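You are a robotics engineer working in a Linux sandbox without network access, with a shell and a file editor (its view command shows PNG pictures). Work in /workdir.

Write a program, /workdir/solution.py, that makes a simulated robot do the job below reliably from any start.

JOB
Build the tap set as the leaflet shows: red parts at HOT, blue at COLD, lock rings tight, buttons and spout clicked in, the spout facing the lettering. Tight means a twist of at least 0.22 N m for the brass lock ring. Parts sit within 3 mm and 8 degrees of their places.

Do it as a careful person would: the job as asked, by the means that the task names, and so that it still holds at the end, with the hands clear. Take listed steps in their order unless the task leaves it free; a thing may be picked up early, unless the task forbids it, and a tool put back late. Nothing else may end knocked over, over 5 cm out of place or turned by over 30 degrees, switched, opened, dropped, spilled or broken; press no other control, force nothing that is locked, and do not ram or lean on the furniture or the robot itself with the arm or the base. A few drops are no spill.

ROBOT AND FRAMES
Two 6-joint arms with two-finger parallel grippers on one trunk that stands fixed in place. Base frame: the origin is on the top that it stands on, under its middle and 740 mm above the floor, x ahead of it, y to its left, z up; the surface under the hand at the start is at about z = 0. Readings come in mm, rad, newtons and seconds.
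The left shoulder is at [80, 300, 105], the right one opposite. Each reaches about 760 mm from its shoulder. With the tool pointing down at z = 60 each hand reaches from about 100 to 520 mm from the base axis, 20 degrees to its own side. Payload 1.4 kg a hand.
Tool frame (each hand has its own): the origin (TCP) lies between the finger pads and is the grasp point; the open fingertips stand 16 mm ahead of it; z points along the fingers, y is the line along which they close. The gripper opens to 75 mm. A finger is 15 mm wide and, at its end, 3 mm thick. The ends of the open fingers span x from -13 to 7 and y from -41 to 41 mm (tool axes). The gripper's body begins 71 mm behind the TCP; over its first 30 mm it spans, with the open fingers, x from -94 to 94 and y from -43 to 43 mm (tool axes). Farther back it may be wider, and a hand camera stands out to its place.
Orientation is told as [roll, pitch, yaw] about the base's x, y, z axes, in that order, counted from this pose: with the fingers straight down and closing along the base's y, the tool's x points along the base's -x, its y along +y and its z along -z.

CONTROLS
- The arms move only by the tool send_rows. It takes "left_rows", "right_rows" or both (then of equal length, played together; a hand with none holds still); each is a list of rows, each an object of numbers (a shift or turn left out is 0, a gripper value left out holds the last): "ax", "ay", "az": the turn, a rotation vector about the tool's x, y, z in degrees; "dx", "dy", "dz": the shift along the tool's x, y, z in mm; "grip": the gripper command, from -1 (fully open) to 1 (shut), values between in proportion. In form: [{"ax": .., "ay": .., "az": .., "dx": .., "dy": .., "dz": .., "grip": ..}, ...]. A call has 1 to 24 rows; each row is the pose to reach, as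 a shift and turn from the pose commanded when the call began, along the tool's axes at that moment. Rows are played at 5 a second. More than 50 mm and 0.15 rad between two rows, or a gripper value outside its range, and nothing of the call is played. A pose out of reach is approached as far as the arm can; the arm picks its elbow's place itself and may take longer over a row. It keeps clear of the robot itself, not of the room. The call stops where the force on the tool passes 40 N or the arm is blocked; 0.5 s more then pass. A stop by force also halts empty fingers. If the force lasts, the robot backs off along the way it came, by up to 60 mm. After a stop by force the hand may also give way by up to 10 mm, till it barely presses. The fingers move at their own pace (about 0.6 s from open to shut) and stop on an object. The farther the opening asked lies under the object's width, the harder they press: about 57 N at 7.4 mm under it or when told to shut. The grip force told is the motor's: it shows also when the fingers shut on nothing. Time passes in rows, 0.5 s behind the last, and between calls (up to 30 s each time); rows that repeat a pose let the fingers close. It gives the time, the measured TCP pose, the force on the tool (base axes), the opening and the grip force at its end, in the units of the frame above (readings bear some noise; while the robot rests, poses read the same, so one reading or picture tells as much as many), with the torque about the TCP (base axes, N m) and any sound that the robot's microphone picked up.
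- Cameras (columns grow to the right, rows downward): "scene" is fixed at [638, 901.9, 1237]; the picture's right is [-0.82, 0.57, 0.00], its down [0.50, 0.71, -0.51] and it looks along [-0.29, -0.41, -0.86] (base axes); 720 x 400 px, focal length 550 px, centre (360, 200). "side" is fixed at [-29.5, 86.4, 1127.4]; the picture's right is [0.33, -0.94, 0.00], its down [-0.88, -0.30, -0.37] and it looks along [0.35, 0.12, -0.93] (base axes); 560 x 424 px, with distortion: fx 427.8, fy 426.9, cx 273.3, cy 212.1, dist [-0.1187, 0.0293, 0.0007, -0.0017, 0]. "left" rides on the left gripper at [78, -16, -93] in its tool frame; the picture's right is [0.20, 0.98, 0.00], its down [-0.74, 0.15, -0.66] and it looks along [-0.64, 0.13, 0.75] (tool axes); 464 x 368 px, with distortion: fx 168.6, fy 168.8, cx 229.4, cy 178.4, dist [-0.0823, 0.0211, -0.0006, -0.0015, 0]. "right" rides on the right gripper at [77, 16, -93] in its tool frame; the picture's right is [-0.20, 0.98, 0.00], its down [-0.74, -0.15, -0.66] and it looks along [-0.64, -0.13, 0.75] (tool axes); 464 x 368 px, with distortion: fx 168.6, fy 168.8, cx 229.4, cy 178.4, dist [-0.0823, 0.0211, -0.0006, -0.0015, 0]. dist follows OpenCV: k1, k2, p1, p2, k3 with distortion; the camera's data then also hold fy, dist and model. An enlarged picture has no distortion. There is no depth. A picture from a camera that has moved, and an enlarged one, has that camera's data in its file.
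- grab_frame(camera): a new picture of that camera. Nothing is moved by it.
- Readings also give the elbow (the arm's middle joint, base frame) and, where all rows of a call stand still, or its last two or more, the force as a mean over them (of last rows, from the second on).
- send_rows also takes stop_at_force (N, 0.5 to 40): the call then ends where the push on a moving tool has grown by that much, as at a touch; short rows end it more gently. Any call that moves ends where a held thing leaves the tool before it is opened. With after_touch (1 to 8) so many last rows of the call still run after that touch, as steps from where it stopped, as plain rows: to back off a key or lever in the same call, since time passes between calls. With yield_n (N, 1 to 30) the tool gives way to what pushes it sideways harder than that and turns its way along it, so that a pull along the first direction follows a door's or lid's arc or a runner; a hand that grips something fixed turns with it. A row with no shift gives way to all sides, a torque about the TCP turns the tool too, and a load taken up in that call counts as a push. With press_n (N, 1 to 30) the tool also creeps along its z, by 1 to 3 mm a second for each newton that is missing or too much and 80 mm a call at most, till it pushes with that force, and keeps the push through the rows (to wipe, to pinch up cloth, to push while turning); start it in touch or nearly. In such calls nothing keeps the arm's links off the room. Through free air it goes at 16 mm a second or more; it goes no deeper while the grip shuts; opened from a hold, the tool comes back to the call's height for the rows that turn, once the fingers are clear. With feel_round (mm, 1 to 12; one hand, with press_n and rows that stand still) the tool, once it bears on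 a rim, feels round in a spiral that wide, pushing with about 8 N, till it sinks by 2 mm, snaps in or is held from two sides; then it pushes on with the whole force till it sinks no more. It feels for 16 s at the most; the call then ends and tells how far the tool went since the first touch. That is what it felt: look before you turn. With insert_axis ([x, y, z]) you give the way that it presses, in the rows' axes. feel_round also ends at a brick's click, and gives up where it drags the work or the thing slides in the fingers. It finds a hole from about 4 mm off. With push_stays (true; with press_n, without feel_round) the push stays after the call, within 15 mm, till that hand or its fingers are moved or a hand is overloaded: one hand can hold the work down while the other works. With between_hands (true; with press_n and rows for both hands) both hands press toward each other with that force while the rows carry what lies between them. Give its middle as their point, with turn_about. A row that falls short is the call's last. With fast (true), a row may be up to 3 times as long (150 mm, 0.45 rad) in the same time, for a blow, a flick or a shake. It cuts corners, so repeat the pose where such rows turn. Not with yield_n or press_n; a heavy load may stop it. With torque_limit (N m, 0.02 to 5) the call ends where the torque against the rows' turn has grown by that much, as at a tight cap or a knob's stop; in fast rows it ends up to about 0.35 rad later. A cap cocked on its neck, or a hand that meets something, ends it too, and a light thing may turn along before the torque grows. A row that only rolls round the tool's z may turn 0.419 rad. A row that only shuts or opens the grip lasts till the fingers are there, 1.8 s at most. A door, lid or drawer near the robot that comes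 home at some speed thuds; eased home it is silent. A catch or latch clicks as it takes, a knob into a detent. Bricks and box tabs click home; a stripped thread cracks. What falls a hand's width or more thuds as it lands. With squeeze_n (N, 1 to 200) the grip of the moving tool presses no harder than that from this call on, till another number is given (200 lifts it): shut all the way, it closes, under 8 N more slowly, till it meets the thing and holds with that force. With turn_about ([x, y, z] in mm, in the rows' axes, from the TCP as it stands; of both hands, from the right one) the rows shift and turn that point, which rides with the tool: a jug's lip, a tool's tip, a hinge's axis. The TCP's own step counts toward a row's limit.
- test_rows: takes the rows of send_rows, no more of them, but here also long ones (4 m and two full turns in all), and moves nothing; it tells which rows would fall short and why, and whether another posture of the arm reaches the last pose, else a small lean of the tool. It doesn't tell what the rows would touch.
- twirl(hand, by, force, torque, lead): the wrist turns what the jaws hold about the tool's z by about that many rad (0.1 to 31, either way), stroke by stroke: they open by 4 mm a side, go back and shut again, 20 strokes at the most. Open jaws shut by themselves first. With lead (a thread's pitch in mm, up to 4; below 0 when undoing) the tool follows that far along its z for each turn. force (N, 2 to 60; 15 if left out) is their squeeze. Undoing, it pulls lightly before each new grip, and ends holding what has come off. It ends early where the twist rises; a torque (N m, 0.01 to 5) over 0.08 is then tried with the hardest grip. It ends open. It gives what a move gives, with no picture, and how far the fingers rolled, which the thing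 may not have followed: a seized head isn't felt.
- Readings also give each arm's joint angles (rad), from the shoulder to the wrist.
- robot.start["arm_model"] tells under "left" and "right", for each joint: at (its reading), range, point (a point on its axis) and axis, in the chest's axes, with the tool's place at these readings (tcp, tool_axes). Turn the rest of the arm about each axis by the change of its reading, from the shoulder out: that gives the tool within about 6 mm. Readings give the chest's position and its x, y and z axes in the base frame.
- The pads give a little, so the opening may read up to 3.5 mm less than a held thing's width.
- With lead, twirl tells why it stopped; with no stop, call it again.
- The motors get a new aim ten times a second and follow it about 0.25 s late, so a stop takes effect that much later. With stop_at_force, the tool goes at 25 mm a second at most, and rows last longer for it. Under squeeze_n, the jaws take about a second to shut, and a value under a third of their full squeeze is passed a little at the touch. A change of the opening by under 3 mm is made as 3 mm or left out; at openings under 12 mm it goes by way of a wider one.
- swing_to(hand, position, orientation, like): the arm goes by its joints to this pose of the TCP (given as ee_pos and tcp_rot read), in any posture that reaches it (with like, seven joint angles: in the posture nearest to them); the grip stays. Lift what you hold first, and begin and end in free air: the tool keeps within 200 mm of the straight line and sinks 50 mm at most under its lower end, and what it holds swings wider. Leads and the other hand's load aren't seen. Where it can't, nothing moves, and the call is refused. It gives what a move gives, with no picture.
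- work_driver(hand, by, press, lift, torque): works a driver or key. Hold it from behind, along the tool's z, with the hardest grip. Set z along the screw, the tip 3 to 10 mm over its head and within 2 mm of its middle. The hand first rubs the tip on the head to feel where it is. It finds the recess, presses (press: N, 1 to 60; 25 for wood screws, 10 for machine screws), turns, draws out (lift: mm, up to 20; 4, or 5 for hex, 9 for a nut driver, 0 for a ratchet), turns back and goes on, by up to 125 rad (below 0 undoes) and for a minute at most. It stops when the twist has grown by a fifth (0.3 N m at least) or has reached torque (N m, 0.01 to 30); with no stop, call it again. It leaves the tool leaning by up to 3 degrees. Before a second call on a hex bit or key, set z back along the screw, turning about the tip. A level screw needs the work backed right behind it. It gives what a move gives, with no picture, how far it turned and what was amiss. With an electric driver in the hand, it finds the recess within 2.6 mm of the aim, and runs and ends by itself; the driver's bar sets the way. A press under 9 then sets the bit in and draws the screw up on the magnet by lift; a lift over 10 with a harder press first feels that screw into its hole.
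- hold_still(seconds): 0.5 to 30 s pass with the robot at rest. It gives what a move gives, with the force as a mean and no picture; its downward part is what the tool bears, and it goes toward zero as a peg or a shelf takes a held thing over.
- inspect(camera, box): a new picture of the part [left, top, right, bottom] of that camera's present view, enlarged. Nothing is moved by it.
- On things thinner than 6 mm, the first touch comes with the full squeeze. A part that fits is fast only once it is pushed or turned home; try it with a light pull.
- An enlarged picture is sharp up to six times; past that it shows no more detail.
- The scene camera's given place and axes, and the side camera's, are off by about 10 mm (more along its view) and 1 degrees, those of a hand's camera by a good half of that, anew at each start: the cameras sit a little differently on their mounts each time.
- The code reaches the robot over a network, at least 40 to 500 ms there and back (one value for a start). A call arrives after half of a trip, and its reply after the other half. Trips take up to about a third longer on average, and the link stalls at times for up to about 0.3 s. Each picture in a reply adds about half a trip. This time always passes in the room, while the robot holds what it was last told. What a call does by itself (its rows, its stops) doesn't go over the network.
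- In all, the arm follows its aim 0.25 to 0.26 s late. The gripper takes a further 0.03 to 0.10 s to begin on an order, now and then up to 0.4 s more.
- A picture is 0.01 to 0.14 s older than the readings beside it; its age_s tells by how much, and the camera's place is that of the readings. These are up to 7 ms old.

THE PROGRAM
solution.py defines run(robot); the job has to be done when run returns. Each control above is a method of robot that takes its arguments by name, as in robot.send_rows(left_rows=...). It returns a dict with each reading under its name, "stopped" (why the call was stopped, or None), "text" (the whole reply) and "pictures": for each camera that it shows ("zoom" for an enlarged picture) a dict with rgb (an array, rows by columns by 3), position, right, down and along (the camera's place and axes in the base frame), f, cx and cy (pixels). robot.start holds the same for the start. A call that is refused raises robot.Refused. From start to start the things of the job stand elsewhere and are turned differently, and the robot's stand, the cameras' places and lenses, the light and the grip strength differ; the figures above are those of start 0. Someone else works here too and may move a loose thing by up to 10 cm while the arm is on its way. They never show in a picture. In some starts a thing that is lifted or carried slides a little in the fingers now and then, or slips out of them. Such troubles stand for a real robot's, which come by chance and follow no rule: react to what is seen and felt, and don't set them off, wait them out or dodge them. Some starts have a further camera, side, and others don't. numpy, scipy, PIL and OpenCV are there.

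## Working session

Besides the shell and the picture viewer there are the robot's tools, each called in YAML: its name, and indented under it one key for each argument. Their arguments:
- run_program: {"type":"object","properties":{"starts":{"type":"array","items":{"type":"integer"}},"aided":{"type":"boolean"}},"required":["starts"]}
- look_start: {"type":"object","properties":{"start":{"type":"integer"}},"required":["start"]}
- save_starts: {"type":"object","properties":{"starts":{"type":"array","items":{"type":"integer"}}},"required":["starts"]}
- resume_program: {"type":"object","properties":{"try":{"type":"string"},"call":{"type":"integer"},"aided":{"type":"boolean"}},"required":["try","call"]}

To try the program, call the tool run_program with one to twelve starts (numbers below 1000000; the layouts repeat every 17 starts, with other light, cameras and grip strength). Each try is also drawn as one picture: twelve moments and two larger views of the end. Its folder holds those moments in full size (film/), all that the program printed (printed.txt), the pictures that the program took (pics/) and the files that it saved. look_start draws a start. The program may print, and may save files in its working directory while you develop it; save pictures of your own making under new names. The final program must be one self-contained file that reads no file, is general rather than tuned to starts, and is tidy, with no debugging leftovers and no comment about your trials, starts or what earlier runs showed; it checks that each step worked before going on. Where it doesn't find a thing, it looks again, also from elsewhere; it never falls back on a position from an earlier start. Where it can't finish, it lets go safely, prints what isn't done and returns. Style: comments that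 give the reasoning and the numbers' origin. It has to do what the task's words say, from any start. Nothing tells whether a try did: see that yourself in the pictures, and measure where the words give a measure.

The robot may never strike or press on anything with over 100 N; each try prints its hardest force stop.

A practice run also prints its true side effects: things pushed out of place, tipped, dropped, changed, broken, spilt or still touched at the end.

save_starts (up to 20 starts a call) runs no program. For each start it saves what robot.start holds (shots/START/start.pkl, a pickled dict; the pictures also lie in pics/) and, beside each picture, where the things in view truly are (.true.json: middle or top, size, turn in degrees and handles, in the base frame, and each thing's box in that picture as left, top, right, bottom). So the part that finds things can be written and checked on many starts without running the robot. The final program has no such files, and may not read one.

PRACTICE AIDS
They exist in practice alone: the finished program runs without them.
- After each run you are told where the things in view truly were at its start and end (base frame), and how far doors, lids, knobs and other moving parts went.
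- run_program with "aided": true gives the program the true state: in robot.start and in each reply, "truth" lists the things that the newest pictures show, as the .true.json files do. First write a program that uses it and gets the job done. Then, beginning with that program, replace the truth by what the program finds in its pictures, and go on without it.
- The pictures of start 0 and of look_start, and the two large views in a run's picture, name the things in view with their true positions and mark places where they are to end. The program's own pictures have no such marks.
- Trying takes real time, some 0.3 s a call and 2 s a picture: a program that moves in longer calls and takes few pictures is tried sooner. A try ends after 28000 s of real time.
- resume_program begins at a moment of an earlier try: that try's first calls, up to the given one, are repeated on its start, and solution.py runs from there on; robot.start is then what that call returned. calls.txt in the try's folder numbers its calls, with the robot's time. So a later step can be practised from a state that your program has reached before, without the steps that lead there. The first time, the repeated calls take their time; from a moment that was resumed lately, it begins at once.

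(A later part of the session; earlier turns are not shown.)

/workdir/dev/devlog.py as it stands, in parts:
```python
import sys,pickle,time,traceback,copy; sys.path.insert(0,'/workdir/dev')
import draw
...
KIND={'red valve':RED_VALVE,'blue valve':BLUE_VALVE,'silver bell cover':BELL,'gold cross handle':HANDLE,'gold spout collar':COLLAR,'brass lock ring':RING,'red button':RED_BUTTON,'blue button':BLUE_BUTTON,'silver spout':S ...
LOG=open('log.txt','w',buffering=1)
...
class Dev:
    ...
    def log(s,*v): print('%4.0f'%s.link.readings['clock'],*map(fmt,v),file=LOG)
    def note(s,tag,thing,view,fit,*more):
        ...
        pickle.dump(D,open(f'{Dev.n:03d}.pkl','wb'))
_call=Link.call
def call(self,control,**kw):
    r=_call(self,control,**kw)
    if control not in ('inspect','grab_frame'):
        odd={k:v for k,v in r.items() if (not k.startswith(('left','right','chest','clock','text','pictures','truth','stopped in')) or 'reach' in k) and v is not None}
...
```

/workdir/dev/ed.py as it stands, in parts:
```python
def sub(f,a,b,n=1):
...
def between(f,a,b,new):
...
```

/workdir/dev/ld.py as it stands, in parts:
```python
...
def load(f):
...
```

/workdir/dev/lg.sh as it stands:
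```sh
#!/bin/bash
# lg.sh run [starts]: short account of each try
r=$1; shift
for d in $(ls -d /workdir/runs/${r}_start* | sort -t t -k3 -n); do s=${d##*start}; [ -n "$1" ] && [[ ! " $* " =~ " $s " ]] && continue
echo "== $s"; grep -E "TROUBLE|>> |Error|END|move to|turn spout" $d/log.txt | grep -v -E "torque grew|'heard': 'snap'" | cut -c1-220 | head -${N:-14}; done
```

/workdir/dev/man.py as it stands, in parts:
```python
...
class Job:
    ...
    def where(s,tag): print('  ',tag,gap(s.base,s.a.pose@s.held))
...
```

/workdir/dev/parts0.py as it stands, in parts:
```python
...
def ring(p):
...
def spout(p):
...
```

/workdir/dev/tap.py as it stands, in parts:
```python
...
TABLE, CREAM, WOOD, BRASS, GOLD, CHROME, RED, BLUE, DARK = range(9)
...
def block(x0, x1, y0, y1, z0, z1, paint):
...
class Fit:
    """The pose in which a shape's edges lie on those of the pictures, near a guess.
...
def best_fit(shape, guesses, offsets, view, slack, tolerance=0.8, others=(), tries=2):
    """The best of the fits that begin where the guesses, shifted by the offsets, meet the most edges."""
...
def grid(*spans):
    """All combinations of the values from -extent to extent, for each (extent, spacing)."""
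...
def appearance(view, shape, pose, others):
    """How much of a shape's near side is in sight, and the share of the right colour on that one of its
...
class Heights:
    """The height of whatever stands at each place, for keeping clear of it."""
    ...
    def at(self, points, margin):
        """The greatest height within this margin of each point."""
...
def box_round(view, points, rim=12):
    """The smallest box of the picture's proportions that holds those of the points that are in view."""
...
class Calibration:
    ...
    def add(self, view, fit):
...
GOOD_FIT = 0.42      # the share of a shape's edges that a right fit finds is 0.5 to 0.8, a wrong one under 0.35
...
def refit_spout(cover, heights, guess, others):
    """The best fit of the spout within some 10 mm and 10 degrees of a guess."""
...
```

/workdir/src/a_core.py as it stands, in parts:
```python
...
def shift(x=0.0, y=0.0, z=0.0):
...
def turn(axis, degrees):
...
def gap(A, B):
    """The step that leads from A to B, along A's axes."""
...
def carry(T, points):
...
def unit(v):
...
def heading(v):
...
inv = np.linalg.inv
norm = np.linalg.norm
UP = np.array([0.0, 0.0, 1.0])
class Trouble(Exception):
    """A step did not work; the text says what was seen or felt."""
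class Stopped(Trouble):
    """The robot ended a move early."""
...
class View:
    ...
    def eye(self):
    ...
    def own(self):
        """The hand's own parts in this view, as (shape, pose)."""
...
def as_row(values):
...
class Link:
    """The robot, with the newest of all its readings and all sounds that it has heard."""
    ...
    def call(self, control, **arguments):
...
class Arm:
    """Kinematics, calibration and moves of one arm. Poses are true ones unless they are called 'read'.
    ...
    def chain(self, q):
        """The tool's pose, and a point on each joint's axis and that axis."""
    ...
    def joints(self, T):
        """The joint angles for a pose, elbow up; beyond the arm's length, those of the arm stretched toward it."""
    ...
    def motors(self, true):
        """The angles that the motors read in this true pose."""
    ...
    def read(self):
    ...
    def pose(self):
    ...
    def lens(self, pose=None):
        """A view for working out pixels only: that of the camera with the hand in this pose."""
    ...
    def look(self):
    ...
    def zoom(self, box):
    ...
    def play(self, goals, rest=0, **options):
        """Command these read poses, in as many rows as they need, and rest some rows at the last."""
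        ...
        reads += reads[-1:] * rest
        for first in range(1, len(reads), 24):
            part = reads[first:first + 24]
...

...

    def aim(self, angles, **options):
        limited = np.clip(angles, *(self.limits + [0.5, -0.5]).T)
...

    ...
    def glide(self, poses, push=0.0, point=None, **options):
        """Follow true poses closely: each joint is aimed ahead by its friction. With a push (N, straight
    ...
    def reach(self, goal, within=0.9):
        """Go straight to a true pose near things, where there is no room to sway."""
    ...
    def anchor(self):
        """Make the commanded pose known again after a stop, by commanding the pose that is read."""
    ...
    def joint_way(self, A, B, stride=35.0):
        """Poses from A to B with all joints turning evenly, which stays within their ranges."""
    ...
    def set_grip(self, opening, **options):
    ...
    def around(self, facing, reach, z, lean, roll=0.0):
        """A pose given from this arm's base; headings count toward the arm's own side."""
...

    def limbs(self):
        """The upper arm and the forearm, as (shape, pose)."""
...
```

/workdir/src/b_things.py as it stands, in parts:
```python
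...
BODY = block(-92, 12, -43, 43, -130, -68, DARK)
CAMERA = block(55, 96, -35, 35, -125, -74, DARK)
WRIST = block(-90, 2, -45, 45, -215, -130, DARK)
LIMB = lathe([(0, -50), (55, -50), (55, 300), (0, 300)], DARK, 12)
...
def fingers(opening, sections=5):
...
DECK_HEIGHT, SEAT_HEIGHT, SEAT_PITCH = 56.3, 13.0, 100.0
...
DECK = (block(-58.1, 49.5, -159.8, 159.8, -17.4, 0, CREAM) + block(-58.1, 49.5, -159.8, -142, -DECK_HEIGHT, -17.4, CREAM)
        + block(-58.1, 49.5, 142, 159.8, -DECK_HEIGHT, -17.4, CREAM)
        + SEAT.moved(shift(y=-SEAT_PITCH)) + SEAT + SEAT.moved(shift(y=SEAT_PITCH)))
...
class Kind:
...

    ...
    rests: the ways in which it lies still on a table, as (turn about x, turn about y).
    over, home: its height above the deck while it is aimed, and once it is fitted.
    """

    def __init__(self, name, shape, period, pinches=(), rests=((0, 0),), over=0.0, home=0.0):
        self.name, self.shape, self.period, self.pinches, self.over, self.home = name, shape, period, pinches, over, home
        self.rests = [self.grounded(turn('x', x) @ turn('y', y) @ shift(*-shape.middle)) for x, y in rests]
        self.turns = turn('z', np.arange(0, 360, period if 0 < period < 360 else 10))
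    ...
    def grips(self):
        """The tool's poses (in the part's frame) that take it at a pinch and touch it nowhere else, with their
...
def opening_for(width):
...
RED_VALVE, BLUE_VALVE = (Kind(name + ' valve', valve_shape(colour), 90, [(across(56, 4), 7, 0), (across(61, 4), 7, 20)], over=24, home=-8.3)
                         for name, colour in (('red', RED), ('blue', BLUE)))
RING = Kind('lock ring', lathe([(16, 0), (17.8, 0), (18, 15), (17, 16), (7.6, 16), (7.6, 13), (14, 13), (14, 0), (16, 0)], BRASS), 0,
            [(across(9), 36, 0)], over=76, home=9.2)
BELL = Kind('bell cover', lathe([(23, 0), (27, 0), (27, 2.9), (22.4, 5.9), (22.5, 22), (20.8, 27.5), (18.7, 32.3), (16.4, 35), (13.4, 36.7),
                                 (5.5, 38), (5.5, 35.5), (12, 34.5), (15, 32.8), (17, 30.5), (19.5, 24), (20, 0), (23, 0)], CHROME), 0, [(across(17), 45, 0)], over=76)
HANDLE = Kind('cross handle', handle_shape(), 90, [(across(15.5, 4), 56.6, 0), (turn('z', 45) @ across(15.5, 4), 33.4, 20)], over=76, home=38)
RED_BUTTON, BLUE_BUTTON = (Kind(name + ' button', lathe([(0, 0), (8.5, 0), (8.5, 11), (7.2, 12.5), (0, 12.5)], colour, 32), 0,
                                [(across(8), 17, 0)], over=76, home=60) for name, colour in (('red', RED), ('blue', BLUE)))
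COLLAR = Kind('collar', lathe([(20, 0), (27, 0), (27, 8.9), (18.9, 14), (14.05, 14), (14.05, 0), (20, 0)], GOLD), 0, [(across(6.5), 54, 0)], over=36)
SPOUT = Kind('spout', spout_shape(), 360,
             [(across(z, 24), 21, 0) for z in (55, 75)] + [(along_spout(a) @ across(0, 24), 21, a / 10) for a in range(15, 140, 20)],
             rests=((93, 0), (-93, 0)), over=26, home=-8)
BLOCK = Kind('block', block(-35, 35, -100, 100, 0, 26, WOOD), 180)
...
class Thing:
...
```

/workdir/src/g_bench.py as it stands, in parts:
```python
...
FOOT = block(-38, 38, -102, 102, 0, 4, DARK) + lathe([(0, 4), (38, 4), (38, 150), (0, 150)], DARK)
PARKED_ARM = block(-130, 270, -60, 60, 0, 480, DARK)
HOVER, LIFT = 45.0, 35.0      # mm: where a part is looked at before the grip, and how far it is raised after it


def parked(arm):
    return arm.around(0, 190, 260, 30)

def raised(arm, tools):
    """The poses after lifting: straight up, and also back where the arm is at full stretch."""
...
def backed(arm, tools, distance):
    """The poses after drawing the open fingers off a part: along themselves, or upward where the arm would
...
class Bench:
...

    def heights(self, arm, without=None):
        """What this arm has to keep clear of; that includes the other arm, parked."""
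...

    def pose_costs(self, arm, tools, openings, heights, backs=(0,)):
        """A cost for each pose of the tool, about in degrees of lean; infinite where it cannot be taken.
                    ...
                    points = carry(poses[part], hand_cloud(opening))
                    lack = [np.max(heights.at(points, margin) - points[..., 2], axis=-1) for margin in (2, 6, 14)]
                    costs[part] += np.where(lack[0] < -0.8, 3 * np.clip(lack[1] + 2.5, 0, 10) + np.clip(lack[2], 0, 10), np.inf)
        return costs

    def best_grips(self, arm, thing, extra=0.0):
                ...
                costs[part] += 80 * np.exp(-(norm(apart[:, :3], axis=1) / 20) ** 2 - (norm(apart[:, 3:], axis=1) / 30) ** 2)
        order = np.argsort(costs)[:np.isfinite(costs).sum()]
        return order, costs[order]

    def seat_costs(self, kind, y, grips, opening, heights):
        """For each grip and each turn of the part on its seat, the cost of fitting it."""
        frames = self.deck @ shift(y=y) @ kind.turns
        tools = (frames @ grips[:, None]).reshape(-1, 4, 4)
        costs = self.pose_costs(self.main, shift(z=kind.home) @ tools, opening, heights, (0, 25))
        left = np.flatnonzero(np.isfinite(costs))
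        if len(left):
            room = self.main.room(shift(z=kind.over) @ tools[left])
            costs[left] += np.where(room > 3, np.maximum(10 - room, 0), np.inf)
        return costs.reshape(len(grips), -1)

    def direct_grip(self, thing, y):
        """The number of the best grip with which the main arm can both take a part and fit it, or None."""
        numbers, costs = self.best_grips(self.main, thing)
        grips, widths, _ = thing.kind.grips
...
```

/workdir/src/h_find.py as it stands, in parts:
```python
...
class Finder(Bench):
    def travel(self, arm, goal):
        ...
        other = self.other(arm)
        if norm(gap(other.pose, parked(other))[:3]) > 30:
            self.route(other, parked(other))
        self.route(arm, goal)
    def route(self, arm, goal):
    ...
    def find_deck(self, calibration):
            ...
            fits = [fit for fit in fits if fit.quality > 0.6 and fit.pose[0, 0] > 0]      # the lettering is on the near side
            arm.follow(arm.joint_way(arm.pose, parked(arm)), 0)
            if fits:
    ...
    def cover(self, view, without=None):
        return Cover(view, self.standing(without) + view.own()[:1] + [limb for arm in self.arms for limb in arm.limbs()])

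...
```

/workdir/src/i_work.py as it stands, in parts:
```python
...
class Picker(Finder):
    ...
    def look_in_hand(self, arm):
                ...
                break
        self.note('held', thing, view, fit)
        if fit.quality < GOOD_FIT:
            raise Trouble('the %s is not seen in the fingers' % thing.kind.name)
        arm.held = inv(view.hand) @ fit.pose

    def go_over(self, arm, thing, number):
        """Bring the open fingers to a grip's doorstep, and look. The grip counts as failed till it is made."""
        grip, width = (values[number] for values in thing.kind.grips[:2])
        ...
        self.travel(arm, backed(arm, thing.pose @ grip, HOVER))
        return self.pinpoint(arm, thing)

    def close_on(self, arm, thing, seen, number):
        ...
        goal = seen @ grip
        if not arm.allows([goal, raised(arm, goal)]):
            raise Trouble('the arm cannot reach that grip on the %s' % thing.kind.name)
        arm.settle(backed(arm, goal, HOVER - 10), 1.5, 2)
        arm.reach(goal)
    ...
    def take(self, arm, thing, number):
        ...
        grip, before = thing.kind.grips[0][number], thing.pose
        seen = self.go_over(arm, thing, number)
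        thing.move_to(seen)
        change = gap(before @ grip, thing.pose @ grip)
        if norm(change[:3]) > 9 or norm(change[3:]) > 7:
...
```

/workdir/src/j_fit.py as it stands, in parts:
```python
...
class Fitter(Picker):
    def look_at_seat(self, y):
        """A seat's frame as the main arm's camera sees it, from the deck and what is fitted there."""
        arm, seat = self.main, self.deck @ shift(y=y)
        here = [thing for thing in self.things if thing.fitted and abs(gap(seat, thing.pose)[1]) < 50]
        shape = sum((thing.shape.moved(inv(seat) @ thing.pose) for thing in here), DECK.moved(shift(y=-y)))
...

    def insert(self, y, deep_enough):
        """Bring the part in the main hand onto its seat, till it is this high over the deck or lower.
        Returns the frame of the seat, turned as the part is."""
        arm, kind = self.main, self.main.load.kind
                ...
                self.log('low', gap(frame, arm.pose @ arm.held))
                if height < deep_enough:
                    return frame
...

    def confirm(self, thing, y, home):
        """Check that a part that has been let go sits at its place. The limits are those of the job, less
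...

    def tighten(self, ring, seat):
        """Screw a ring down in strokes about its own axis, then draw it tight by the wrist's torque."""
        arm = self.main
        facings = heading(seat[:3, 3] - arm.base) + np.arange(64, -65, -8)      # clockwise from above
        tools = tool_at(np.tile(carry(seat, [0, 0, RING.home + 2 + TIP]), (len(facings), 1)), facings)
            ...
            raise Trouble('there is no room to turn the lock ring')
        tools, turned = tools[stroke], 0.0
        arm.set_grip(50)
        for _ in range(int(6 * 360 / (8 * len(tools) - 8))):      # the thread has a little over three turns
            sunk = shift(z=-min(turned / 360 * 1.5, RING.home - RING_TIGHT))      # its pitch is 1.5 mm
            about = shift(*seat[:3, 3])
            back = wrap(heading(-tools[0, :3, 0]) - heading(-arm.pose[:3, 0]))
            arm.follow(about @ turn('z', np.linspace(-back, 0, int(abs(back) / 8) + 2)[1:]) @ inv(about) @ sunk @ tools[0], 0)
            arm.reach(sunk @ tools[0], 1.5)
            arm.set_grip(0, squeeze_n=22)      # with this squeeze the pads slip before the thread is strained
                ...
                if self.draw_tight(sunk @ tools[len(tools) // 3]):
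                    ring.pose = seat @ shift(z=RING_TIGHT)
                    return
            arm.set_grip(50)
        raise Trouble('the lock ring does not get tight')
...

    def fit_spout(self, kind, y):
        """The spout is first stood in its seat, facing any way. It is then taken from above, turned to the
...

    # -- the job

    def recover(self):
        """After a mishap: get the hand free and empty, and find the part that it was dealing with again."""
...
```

```bash
cd /workdir && cat > /tmp/e4.py <<'E'
import sys; sys.path.insert(0,'/workdir/dev')
from ed import *
between('a_core.py',"        for first in range(1, len(reads), 24):","    def aim(self",'''        part, later = reads[1:25], reads[25:]
        reply = self.link.call('send_rows', **{self.name + '_rows': [as_row(gap(self.command, T)) for T in part]}, **options)
        self.command = part[-1]
        if reply['stopped']:
            self.command = self.read
            raise Stopped('the %s arm stopped: %s' % (self.name, reply['stopped']))
        if any('out of reach' in key for key in reply):      # by a little, or only on the way, this does no harm
            self.anchor()
            if norm(gap(self.read, part[-1])[:3]) > (60 if later else 12):
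                raise Stopped('the %s arm cannot get there' % self.name)
        if later:
            self.play(later, **options)

    def allows(self, poses):
        """Whether the robot would let the hand come from above and go through these true poses, even 5 mm
        nearer to its foot. It knows its own body best."""
        inward = shift(*unit((self.base - poses[0][:3, 3]) * [1, 1, 0]) * 5)
        reads = self.chain(self.motors(inward @ np.asarray(poses)))[0]
        first = self.joints(reads[0])
        above = self.chain(np.r_[first[0], -10, 95, 75, first[4:]])[0]
        way = [*self.joint_way(self.command, above, 150)[::-3][::-1], *self.joint_way(above, reads[0], 60)[::-2][::-1], *reads[1:]]
        return 'fall short' not in self.link.robot.test_rows(**{self.name + '_rows': [as_row(gap(self.command, T)) for T in way[-24:]]})['text']

''')
between('a_core.py',"    def limbs(self)",None,'''    def limbs(self, pose):
        """The upper arm and the forearm with the hand in this pose, as (shape, pose)."""
        _, points, axes = self.chain(self.joints(pose))
        ways = unit(points[2:4] - points[1:3])
        frames = shift(*points[1:3].T)
        frames[:, :3, :3] = np.stack([np.cross(axes[1:3], ways), axes[1:3], ways], axis=-1)
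        return [(LIMB, frame) for frame in frames]
''')
sub('h_find.py',"for limb in arm.limbs()]","for limb in arm.limbs(arm.pose)]")
sub('g_bench.py',"PARKED_ARM = block(-130, 270, -60, 60, 0, 480, DARK)\n","")
between('g_bench.py',"def parked(arm)","def raised(","")
between('g_bench.py',"    def heights(self","    def pose_costs(",'''    def parked(self, arm):
        """Where an arm waits. The main arm swings outward, so the other can get at parts close to its foot."""
        return arm.around(95, 340, 260, 30) if arm is self.main else arm.around(0, 190, 260, 30)

    def heights(self, arm, without=None):
        """What this arm has to keep clear of; that includes the other arm, parked."""
        other = self.other(arm)
        hand = self.parked(other)
        return Heights(self.standing(without) + other.limbs(hand) + [(shape, hand) for shape in (fingers(75), BODY, CAMERA, WRIST)])

''')
sub('h_find.py',"""norm(gap(other.pose, parked(other))[:3]) > 30:
            self.route(other, parked(other))""","""norm(gap(other.pose, self.parked(other))[:3]) > 30:
            self.route(other, self.parked(other))""")
sub('h_find.py',"arm.joint_way(arm.pose, parked(arm))","arm.joint_way(arm.pose, self.parked(arm))")
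sub('g_bench.py',"""                    lack = [np.max(heights.at(points, margin) - points[..., 2], axis=-1) for margin in (2, 6, 14)]
                    costs[part] += np.where(lack[0] < -0.8, 3 * np.clip(lack[1] + 2.5, 0, 10) + np.clip(lack[2], 0, 10), np.inf)
""","""                    touch, *near = (np.max(heights.at(points, margin) - points[..., 2], axis=-1) for margin in (0, 2, 6, 14))
                    costs[part] += np.where(touch < -0.8, [8, 3, 1] @ np.clip(np.add(near, [[0.8], [2.5], [0]]), 0, 10), np.inf)
""")
sub('g_bench.py',"""        order = np.argsort(costs)[:np.isfinite(costs).sum()]
        return order, costs[order]
""","""        order = np.argsort(costs)[:np.isfinite(costs).sum()]
        order = order[self.allowed(arm, tools[order])]
        return order, costs[order]

    @staticmethod
    def allowed(arm, tools):
        \"\"\"Which of these grips, given best first, the robot allows. It is asked only about those near the arm's
        foot, and each answer is taken for all grips within 7 degrees, till six are allowed.\"\"\"
        good = norm(tools[:, :2, 3] - arm.base[:2], axis=1) > 250
        unknown, answers = ~good, []
        while unknown.any() and sum(answers) < 6 and len(answers) < 60:
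            tool = tools[unknown.argmax()]
            alike = unknown & (norm(gap(tool, tools)[:, 3:], axis=1) < 7)
            answers.append(arm.allows([backed(arm, tool, HOVER), tool, raised(arm, tool)]))
            good[alike], unknown[alike] = answers[-1], False
        return good
""")
sub('i_work.py',"""        if not arm.allows([goal, raised(arm, goal)]):
            raise Trouble('the arm cannot reach that grip on the %s' % thing.kind.name)
""","")
# --- in-hand search for a spout that has turned
between('i_work.py',"        self.note('held'","        arm.held = inv(view.hand)","""        if fit.quality < GOOD_FIT + 0.08 and thing.kind is SPOUT:      # its round tube may also roll between the pads
            second = refit_spout(self.cover(view), Heights([]), view.hand @ arm.held, view.own())
            fit = max(fit, Fit(SPOUT.shape, second.pose, [view], [3] * 6), key=lambda fit: fit.quality)
        self.note('held', thing, view, fit)
        if fit.quality < GOOD_FIT:
            raise Trouble('the %s is not seen in the fingers' % thing.kind.name)
""")
# --- go_over without the look
sub('i_work.py','''"""Bring the open fingers to a grip's doorstep, and look. The grip counts as failed till it is made."""''','''"""Bring the open fingers to a grip's doorstep. The grip counts as failed till it is made."""''')
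sub('i_work.py',"        return self.pinpoint(arm, thing)\n","")
sub('i_work.py',"        seen = self.go_over(arm, thing, number)\n","        self.go_over(arm, thing, number)\n        seen = self.pinpoint(arm, thing)\n")
between('j_fit.py',"    def confirm(","    def tighten(",'''    def look_on_seat(self, kind, y, heights, yaws):
        """The fit of a part that may sit on this seat at one of these heights and turns, and its pose in the
        seat's frame. It is held to the seat's axis, which makes its height and turn the more exact."""
        arm, frame = self.main, self.look_at_seat(y)
        guesses = frame @ shift(z=heights[0]) @ turn('z', yaws)
        corners = carry(guesses, kind.shape.middle + grid((1, 1), (1, 1), (1, 1)) * (kind.shape.high - kind.shape.low) / 2).reshape(-1, 3)
        view = arm.zoom(box_round(arm.lens(), np.vstack([corners - 4 * UP, corners + (np.ptp(heights) + 4) * UP]), 6))
        others = [(DECK, self.deck)] + [(thing.shape, thing.pose) for thing in self.things if thing.fitted]
        tilt = 0.5 if kind is SPOUT else 1.5
        fit = best_fit(kind.shape, guesses, np.outer(np.subtract(heights, heights[0]), UP), view, [0.3, 0.3, 2, tilt, tilt, 5], others=others)
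        self.note('on', Thing(kind, guesses[0]), view, fit)
        if fit.quality < GOOD_FIT or appearance(view, kind.shape, fit.pose, others + view.own())[1] < 0.3:
            raise Trouble('the %s is not seen on its seat' % kind.name)
        return frame, inv(frame) @ fit.pose

    def confirm(self, thing, y, home):
        """Check that a part that has been let go sits at its place. The limits are those of the job, less
        about the error of the measurement."""
        kind, seat = thing.kind, self.deck @ shift(y=y)
        _, place = self.look_on_seat(kind, y, home + np.arange(-2, 8), heading((inv(seat) @ thing.pose)[:3, 0]) + np.array([0, -5, 5]))
        thing.pose = seat @ place
        homes = shift(z=home) @ (kind.turns if kind is not SPOUT else np.eye(4)[None])
        errors = gap(homes, place)
        best = norm(errors[:, 3:], axis=1).argmin()
        self.log('confirm', errors[best])
        if norm(errors[best, :2]) > 2.5 or errors[best, 2] > 2.2 or norm(errors[best, 3:5 + bool(kind.period)]) > 5:
            raise Trouble('the %s does not sit at its place' % kind.name)
        thing.pose, thing.fitted = seat @ homes[best], True

    def seated(self, kind, y):
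        """The part of this kind that an earlier attempt has left well down on this seat, if there is one."""
        for thing in self.things:
            place = gap(self.deck @ shift(y=y), thing.pose)
            if thing.kind is kind and norm(place[:2]) < 4 and place[2] < kind.home + kind.proud and thing.pose[2, 2] > 0.99:
                return thing if kind not in BUTTONS or 'snap' in self.link.sounds else None

    def fit(self, kind, y):
        thing = self.seated(kind, y)
        if not thing:
            thing, self.link.sounds = self.fetch(kind, y), ''
            frame = self.insert(y)
            if kind in BUTTONS:
                self.press(frame, (6, 10, 14, 19, 25))
            else:
                self.let_go(self.main, HOVER if kind is SPOUT else 25)
        self.busy = self.main, thing
        if kind is RING:
            self.tighten(thing, y)
        if kind is SPOUT:
            self.turn_home(thing)
        self.confirm(thing, y, RING_TIGHT if kind is RING else kind.home)

''')
sub('j_fit.py','''    def insert(self, y, deep_enough):
        """Bring the part in the main hand onto its seat, till it is this high over the deck or lower.
        Returns the frame of the seat, turned as the part is."""''','''    def insert(self, y):
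        """Bring the part in the main hand onto its seat. Returns the frame of the seat, turned as the part is."""''')
sub('j_fit.py',"if height < deep_enough:","if height < kind.home + kind.proud:")
sub('j_fit.py',"    def tighten(self, ring, seat):","    def tighten(self, ring, y):")
sub('j_fit.py',"""        arm = self.main
        facings = heading(seat[:3, 3] - arm.base)""","""        arm, seat = self.main, self.deck @ shift(y=y)
        facings = heading(seat[:3, 3] - arm.base)""")
sub('j_fit.py',"""        tools, turned = tools[stroke], 0.0
        arm.set_grip(50)
""","""        arm.set_grip(50)
        self.travel(arm, shift(z=HOVER) @ tools[stroke[len(stroke) // 2]])
        seen = self.look_at_seat(y)
        arm.reach(shift(z=20) @ seen @ inv(seat) @ tools[stroke[len(stroke) // 2]], 1.5)
        tools, seat, turned = shift(*seen[:3, 3] - seat[:3, 3]) @ tools[stroke], seen, 0.0
        arm.reach(tools[len(tools) // 2], 1.5)
""")
sub('j_fit.py',"""                    ring.pose = seat @ shift(z=RING_TIGHT)
                    return
""","""                    return arm.reach(shift(z=25) @ arm.pose, 2.0)
""")
between('j_fit.py',"    def fit_spout(","    # -- the job",'''    def turn_home(self, spout):
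        """Take the spout, which stands in its seat facing any way, from above, turn it to the lettering in as
        many grips as that takes, and push it home right over its spigot."""
        arm, (grips, widths, _) = self.main, SPOUT.grips
        for _ in range(4):
            yaw = heading((inv(self.deck) @ spout.pose)[:3, 0])
            spout.pose = self.deck @ shift(z=spout.pose[2, 3] - DECK_HEIGHT) @ turn('z', yaw)
            numbers, costs = (values[:150] for values in self.best_grips(arm, spout, 0.8 * norm(grips[:, :2, 3], axis=1)))
            if not len(numbers):
                raise Trouble('the spout cannot be taken on its seat')
            turns = np.linspace(0, -yaw, int(abs(yaw) / 6) + 2)
            tools = (spout.pose @ turn('z', turns) @ grips[numbers, None]).reshape(-1, 4, 4)
            ways = self.pose_costs(arm, tools, opening_for(widths[0]), self.heights(arm, spout), (0, HOVER)).reshape(len(numbers), -1)
            steps = np.cumprod(np.isfinite(ways), axis=1).sum(axis=1)
            best = np.argmin(costs + 100 * (len(turns) - steps))
            self.log('turn spout', yaw, steps[best], len(turns), grips[numbers[best], :3, 3])
            self.go_over(arm, spout, numbers[best])
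            frame, place = self.look_on_seat(SPOUT, 0.0, SPOUT.home + np.arange(-2, SPOUT.proud), yaw + np.arange(-12, 13, 3))
            seen = heading(place[:3, 0])
            self.close_on(arm, spout, frame @ shift(z=place[2, 3]) @ turn('z', seen), numbers[best])
            # The seat holds the spout's axis, so the hand is turned about that axis from where it is.
            done = steps[best] == len(turns)
            turns = np.linspace(0, -seen, len(turns)) if done else turns[:steps[best]]
            arm.glide(frame @ turn('z', turns) @ inv(frame) @ arm.pose)
            if done:
                return self.press(frame, (8, 13, 18, 23, 28, 33))
            self.let_go(arm, HOVER)
        raise Trouble('the spout cannot be turned to the lettering')

''')
between('j_fit.py',"    def recover(",None,'''    def recover(self, y):
        """After a mishap: get the hand free and empty, and find the part that it was dealing with again."""
        for arm in self.arms:
            arm.anchor()
        if not self.busy:
            return
        arm, thing = self.busy
        if arm.load and holds(arm):
            self.lift(arm)
            self.set_down(arm, self.resting_place(arm, thing, inv(arm.held)[None], np.zeros(1))[2], look=False)
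        else:
            self.let_go(arm, HOVER)
        if not self.found_on_seat(thing, y):
            self.things.remove(thing)
            self.busy = None
            self.search(8, thing.middle)

    def found_on_seat(self, thing, y):
        """Look, from a new side, whether a part that was last near its seat is on it."""
        kind, seat, last = thing.kind, self.deck @ shift(y=y), thing.pose
        if norm(gap(seat, last)[:2]) > 25:
            return False
        yaw = heading((inv(seat) @ last)[:3, 0])
        thing.pose = seat @ shift(z=kind.home) @ turn('z', yaw)
        try:
            for number in self.best_grips(self.main, thing)[0][:1]:
                self.go_over(self.main, thing, number)
            yaws = yaw + (np.arange(-45, 45, 6) if kind.period else np.zeros(1))
            thing.pose = seat @ self.look_on_seat(kind, y, np.arange(kind.home - 5, kind.over - 6), yaws)[1]
            return True
        except Trouble:
            thing.pose = last
            return False

    def attempt(self, kind, y):
        self.busy, self.link.sounds = None, ''
        for again in range(8):
            try:
                if again:
                    self.recover(y)
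                self.log('STEP', kind.name, y)
                return self.fit(kind, y)
            except Trouble as trouble:
                print('%s: %s' % (kind.name, trouble))
                self.log('TROUBLE', trouble)
        raise Trouble('the %s is not fitted' % kind.name)

    def build(self):
        self.begin()
        self.search(14)
        if not self.hot_side:
            raise Trouble('the lettering is not seen')
        hot = SEAT_PITCH * np.sign(self.hot_side)
        self.log('hot', self.hot_side)
        self.note('map', None, None, None)
        pairs = [(RED_VALVE, BLUE_VALVE), (RING, RING), (BELL, BELL), (HANDLE, HANDLE), BUTTONS]
        for kind, y in [step for pair in pairs for step in zip(pair, (hot, -hot))] + [(COLLAR, 0.0), (SPOUT, 0.0)]:
            self.attempt(kind, y)
        self.travel(self.main, self.parked(self.main))
''')
sub('b_things.py',"""    over, home: its height above the deck while it is aimed, and once it is fitted.
""","""    over, home: its height above the deck while it is aimed, and once it is fitted.
    proud: how far above home it may stand when it has entered its seat but is not yet pushed in.
""")
sub('b_things.py',"""over=0.0, home=0.0):
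        self.name, self.shape, self.period, self.pinches, self.over, self.home = name, shape, period, pinches, over, home
""","""over=0.0, home=0.0, proud=2.5):
        self.name, self.shape, self.period, self.pinches = name, shape, period, pinches
        self.over, self.home, self.proud = over, home, proud
""")
sub('b_things.py',"RED_BUTTON, BLUE_BUTTON = (Kind","RED_BUTTON, BLUE_BUTTON = BUTTONS = tuple(Kind")
sub('b_things.py',"over=76, home=60)","over=76, home=60, proud=4.5)")
sub('b_things.py',"over=26, home=-8)","over=26, home=-8, proud=14)")
E
python3 /tmp/e4.py; python3 dev/build.py
python3 - <<'E'
s=open('/workdir/dev/devlog.py').read()
s=s.replace("""    if control not in ('inspect'""","""    for t in (r.get('truth') or []):
        L=SEEN.setdefault(t['name'],[]); c=np.array(t['centre']); two=t['name'] in ('silver bell cover','gold cross handle','brass lock ring')
        o=min(L,key=lambda o:norm(o[0]-c),default=None)
        if o is None or two and len(L)<2 and norm(o[0]-c)>30: L.append([c,t['yaw'],t['tilt'],self.readings['clock']]); continue
        if (norm(o[0]-c)>1.8 or abs(t['tilt']-o[2])>3) and not any(a.load and KIND[t['name']] is a.load.kind for a in ARMS) and c[2]<58+80*('leaflet' in t['name'] or 'spout' in t['name']):
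            print('%4.0f'%self.readings['clock'],'MOVED',t['name'],o[0],'->',c,'yaw',o[1],t['yaw'],'tilt',t['tilt'],'since %.0f'%o[3],file=LOG)
        o[:]=c,t['yaw'],t['tilt'],self.readings['clock']
    if control not in ('inspect'""")
s=s.replace("_call=Link.call","""SEEN={}; ARMS=[]
_init=Arm.__init__
def init(self,*a): _init(self,*a); ARMS.append(self)
Arm.__init__=init
_call=Link.call""")
open('/workdir/dev/devlog.py','w').write(s)
s=open('/workdir/dev/feas.py').read()
s=s.replace("def layout(","if __name__=='__main__': Arm.allows=lambda *a:True\ndef layout(")
open('/workdir/dev/feas.py','w').write(s)
E
sed -i 's/TROUBLE|/TROUBLE|MOVED|/' dev/lg.sh
cat > solution.py <<'E'
import sys; sys.path.insert(0,'/workdir/dev')
from devlog import *
class J(Dev,Fitter): pass
@guarded
def run(robot):
    j=J(robot); j.build()
    j.log('END',time.process_time()); print('DONE')
E
(python3 dev/feas.py 1 0 11 15 & python3 dev/feas.py 1 7 10 28; wait)
```

```text
0 [290. 200.] red valv: 3(0)|blue val: 3(0)|lock rin: 13(0)|lock rin: 17(0)|bell cov: 99(23)|bell cov: 9(8)|cross ha: 5(0)|cross ha: 51(38)|red butt: 66(0)|blue but: 15(0)|collar: 58(30)|spout: 26(12) 16s
7 [ 339. -201.] red valv: 84(60)|blue val: 21(0)|lock rin: 38(15)|lock rin: 62(38)|bell cov: 1(0)|bell cov: 7(0)|cross ha: 11(8)|cross ha: 4(0)|red butt: 20(0)|blue but: 15(0)|collar: h26> 18(0)|spout: h103> 34(26) 21s
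11 [ 340. -299.] red valv: 28(0)|blue val: 4(0)|lock rin: 23(8)|lock rin: 12(0)|bell cov: 30(23)|bell cov: 0(0)|cross ha: 10(0)|cross ha: 73(45)|red butt: 15(0)|blue but: 179(30)|collar: 19(0)|spout: 63(51) 12s
10 [ 339. -199.] red valv: h17> 3(0)|blue val: 50(0)|lock rin: h21> 12(0)|lock rin: h16> 12(0)|bell cov: 11(0)|bell cov: 7(0)|cross ha: 9(8)|cross ha: 11(8)|red butt: 29(0)|blue but: 15(0)|collar: 21(0)|spout: 43(19) 17s
15 [ 240. -199.] red valv: 178(60)|blue val: 11(0)|lock rin: 65(30)|lock rin: h25> 17(0)|bell cov: 0(0)|bell cov: 0(0)|cross ha: 64(15)|cross ha: 3(0)|red butt: 16(0)|blue but: 64(23)|collar: 42(15)|spout: 14(8) 14s
28 [ 340. -299.] red valv: 28(0)|blue val: 4(0)|lock rin: 23(8)|lock rin: 12(0)|bell cov: 30(23)|bell cov: 0(0)|cross ha: 10(0)|cross ha: 73(45)|red butt: 15(0)|blue but: 180(30)|collar: 19(0)|spout: 63(51) 9s
```

```bash
cd /workdir; ls; wc -l src/*.py; cat solution.py; cat dev/devlog.py; cat dev/lg.sh; ls runs | tail -20
```

```text
__pycache__
dev
pics
runs
shots
solution.py
src
start0
tru.py
view
   432 src/a_core.py
    99 src/b_shapes.py
   140 src/b_things.py
   158 src/c_fit.py
    51 src/d_colour.py
   100 src/e_room.py
    74 src/f_calib.py
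   124 src/f_search.py
   166 src/g_bench.py
   257 src/h_find.py
   158 src/i_work.py
   260 src/j_fit.py
  2019 total
import sys; sys.path.insert(0,'/workdir/dev')
from devlog import *
class J(Dev,Fitter): pass
@guarded
def run(robot):
    j=J(robot); j.build()
    j.log('END',time.process_time()); print('DONE')
import sys,pickle,time,traceback,copy; sys.path.insert(0,'/workdir/dev')
import draw
from tap import *
KIND={'red valve':RED_VALVE,'blue valve':BLUE_VALVE,'silver bell cover':BELL,'gold cross handle':HANDLE,'gold spout collar':COLLAR,'brass lock ring':RING,'red button':RED_BUTTON,'blue button':BLUE_BUTTON,'silver spout':SPOUT,'valve block':BLOCK,'tap set leaflet':LEAFLET}
LOG=open('log.txt','w',buffering=1)
def fmt(v): return np.array2string(np.array(v,float),precision=2,suppress_small=True,max_line_width=300) if isinstance(v,np.ndarray) or isinstance(v,list) and v and not isinstance(v[0],str) else '%.2f'%v if isinstance(v,(float,np.floating)) else str(v)
def pack(v): return dict(rgb=v.rgb,f=v.focal[0],fy=v.focal[1],cx=v.centre[0],cy=v.centre[1],dist=v.dist,position=v.pose[:3,3],right=v.pose[:3,0],down=v.pose[:3,1],along=v.pose[:3,2],hand=v.hand,opening=v.opening,arm=v.arm.name)
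class Dev:
    n=0
    def log(s,*v): print('%4.0f'%s.link.readings['clock'],*map(fmt,v),file=LOG)
    def note(s,tag,thing,view,fit,*more):
        if tag=='map': return pickle.dump((s.deck,[(t.kind.name,t.pose) for t in s.things],[a.errors for a in s.arms]),open('found.pkl','wb'))
        Dev.n+=1; D=dict(tag=tag,deck=s.deck,things=[(t.kind.name,t.pose) for t in s.things])
        if fit is None:
            D.update(view=pack(thing),more=view if tag=='seed' else view and view[:1]); s.log('#%d'%Dev.n,tag,thing.arm.name,thing.eye.round(),'cpu %.0f'%time.process_time())
        else:
            ref=view.hand@view.arm.held if tag=='held' else thing.pose
            s.log('#%d'%Dev.n,tag,thing.kind.name,fit.quality,*more,fit.pose[:3,3].round() if tag=='try' else gap(ref,fit.pose),*([(inv(view.hand)@fit.pose)[:3,3]] if tag=='held' else []))
            D.update(view=pack(view),name=thing.kind.name,pose=fit.pose,guess=ref,q=fit.quality,more=more)
            cv2.imwrite(f'{Dev.n:03d}_{tag}.jpg',draw.overlay(view,[(thing.shape,fit.pose)],k=1)[::-1,::-1])
        pickle.dump(D,open(f'{Dev.n:03d}.pkl','wb'))
SEEN={}; ARMS=[]
_init=Arm.__init__
def init(self,*a): _init(self,*a); ARMS.append(self)
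Arm.__init__=init
_call=Link.call
def call(self,control,**kw):
    r=_call(self,control,**kw)
    for t in (r.get('truth') or []):
        L=SEEN.setdefault(t['name'],[]); c=np.array(t['centre']); two=t['name'] in ('silver bell cover','gold cross handle','brass lock ring')
        o=min(L,key=lambda o:norm(o[0]-c),default=None)
        if o is None or two and len(L)<2 and norm(o[0]-c)>30: L.append([c,t['yaw'],t['tilt'],self.readings['clock']]); continue
        if (norm(o[0]-c)>1.8 or abs(t['tilt']-o[2])>3) and not any(a.load and KIND[t['name']] is a.load.kind for a in ARMS) and c[2]<58+80*('leaflet' in t['name'] or 'spout' in t['name']):
            print('%4.0f'%self.readings['clock'],'MOVED',t['name'],o[0],'->',c,'yaw',o[1],t['yaw'],'tilt',t['tilt'],'since %.0f'%o[3],file=LOG)
        o[:]=c,t['yaw'],t['tilt'],self.readings['clock']
    if control not in ('inspect','grab_frame'):
        odd={k:v for k,v in r.items() if (not k.startswith(('left','right','chest','clock','text','pictures','truth','stopped in')) or 'reach' in k) and v is not None}
        if odd: print('%4.0f'%r.get('clock',0),'>>',control,str(odd)[:400],file=LOG)
    return r
Link.call=call
MOV=open('moves.txt','w',buffering=1)
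_play=Arm.play
def play(self,goals,rest=0,**o):
    want=goals[-1]
    try: _play(self,goals,rest,**o)
    finally:
        R=self.link.readings
        print('%4.0f'%R['clock'],self.name[0],sys._getframe(2).f_code.co_name,sys._getframe(3).f_code.co_name,len(goals),'at',fmt(self.pose[:3,3].round(1)),'q',fmt(self.joints(self.read).round()),'cmd-read',fmt(self.joints(want)-self.joints(self.read)),'F',fmt(R[self.name+'_ft_force']),file=MOV)
Arm.play=play
def guarded(f):
    def g(robot):
        try: f(robot)
        except BaseException: traceback.print_exc(file=LOG); print('CRASH')
    return g
#!/bin/bash
# lg.sh run [starts]: short account of each try
r=$1; shift
for d in $(ls -d /workdir/runs/${r}_start* | sort -t t -k3 -n); do s=${d##*start}; [ -n "$1" ] && [[ ! " $* " =~ " $s " ]] && continue
echo "== $s"; grep -E "TROUBLE|MOVED|>> |Error|END|move to|turn spout" $d/log.txt | grep -v -E "torque grew|'heard': 'snap'" | cut -c1-220 | head -${N:-14}; done
024_start2
024_start3
024_start5
024_start7
025_start15
025_start2
025_start3
025_start5
026_start0
026_start2
026_start5
026_start7
027_start0
028_start0
028_start11
028_start15
028_start2
028_start5
028_start7
029_start0
```

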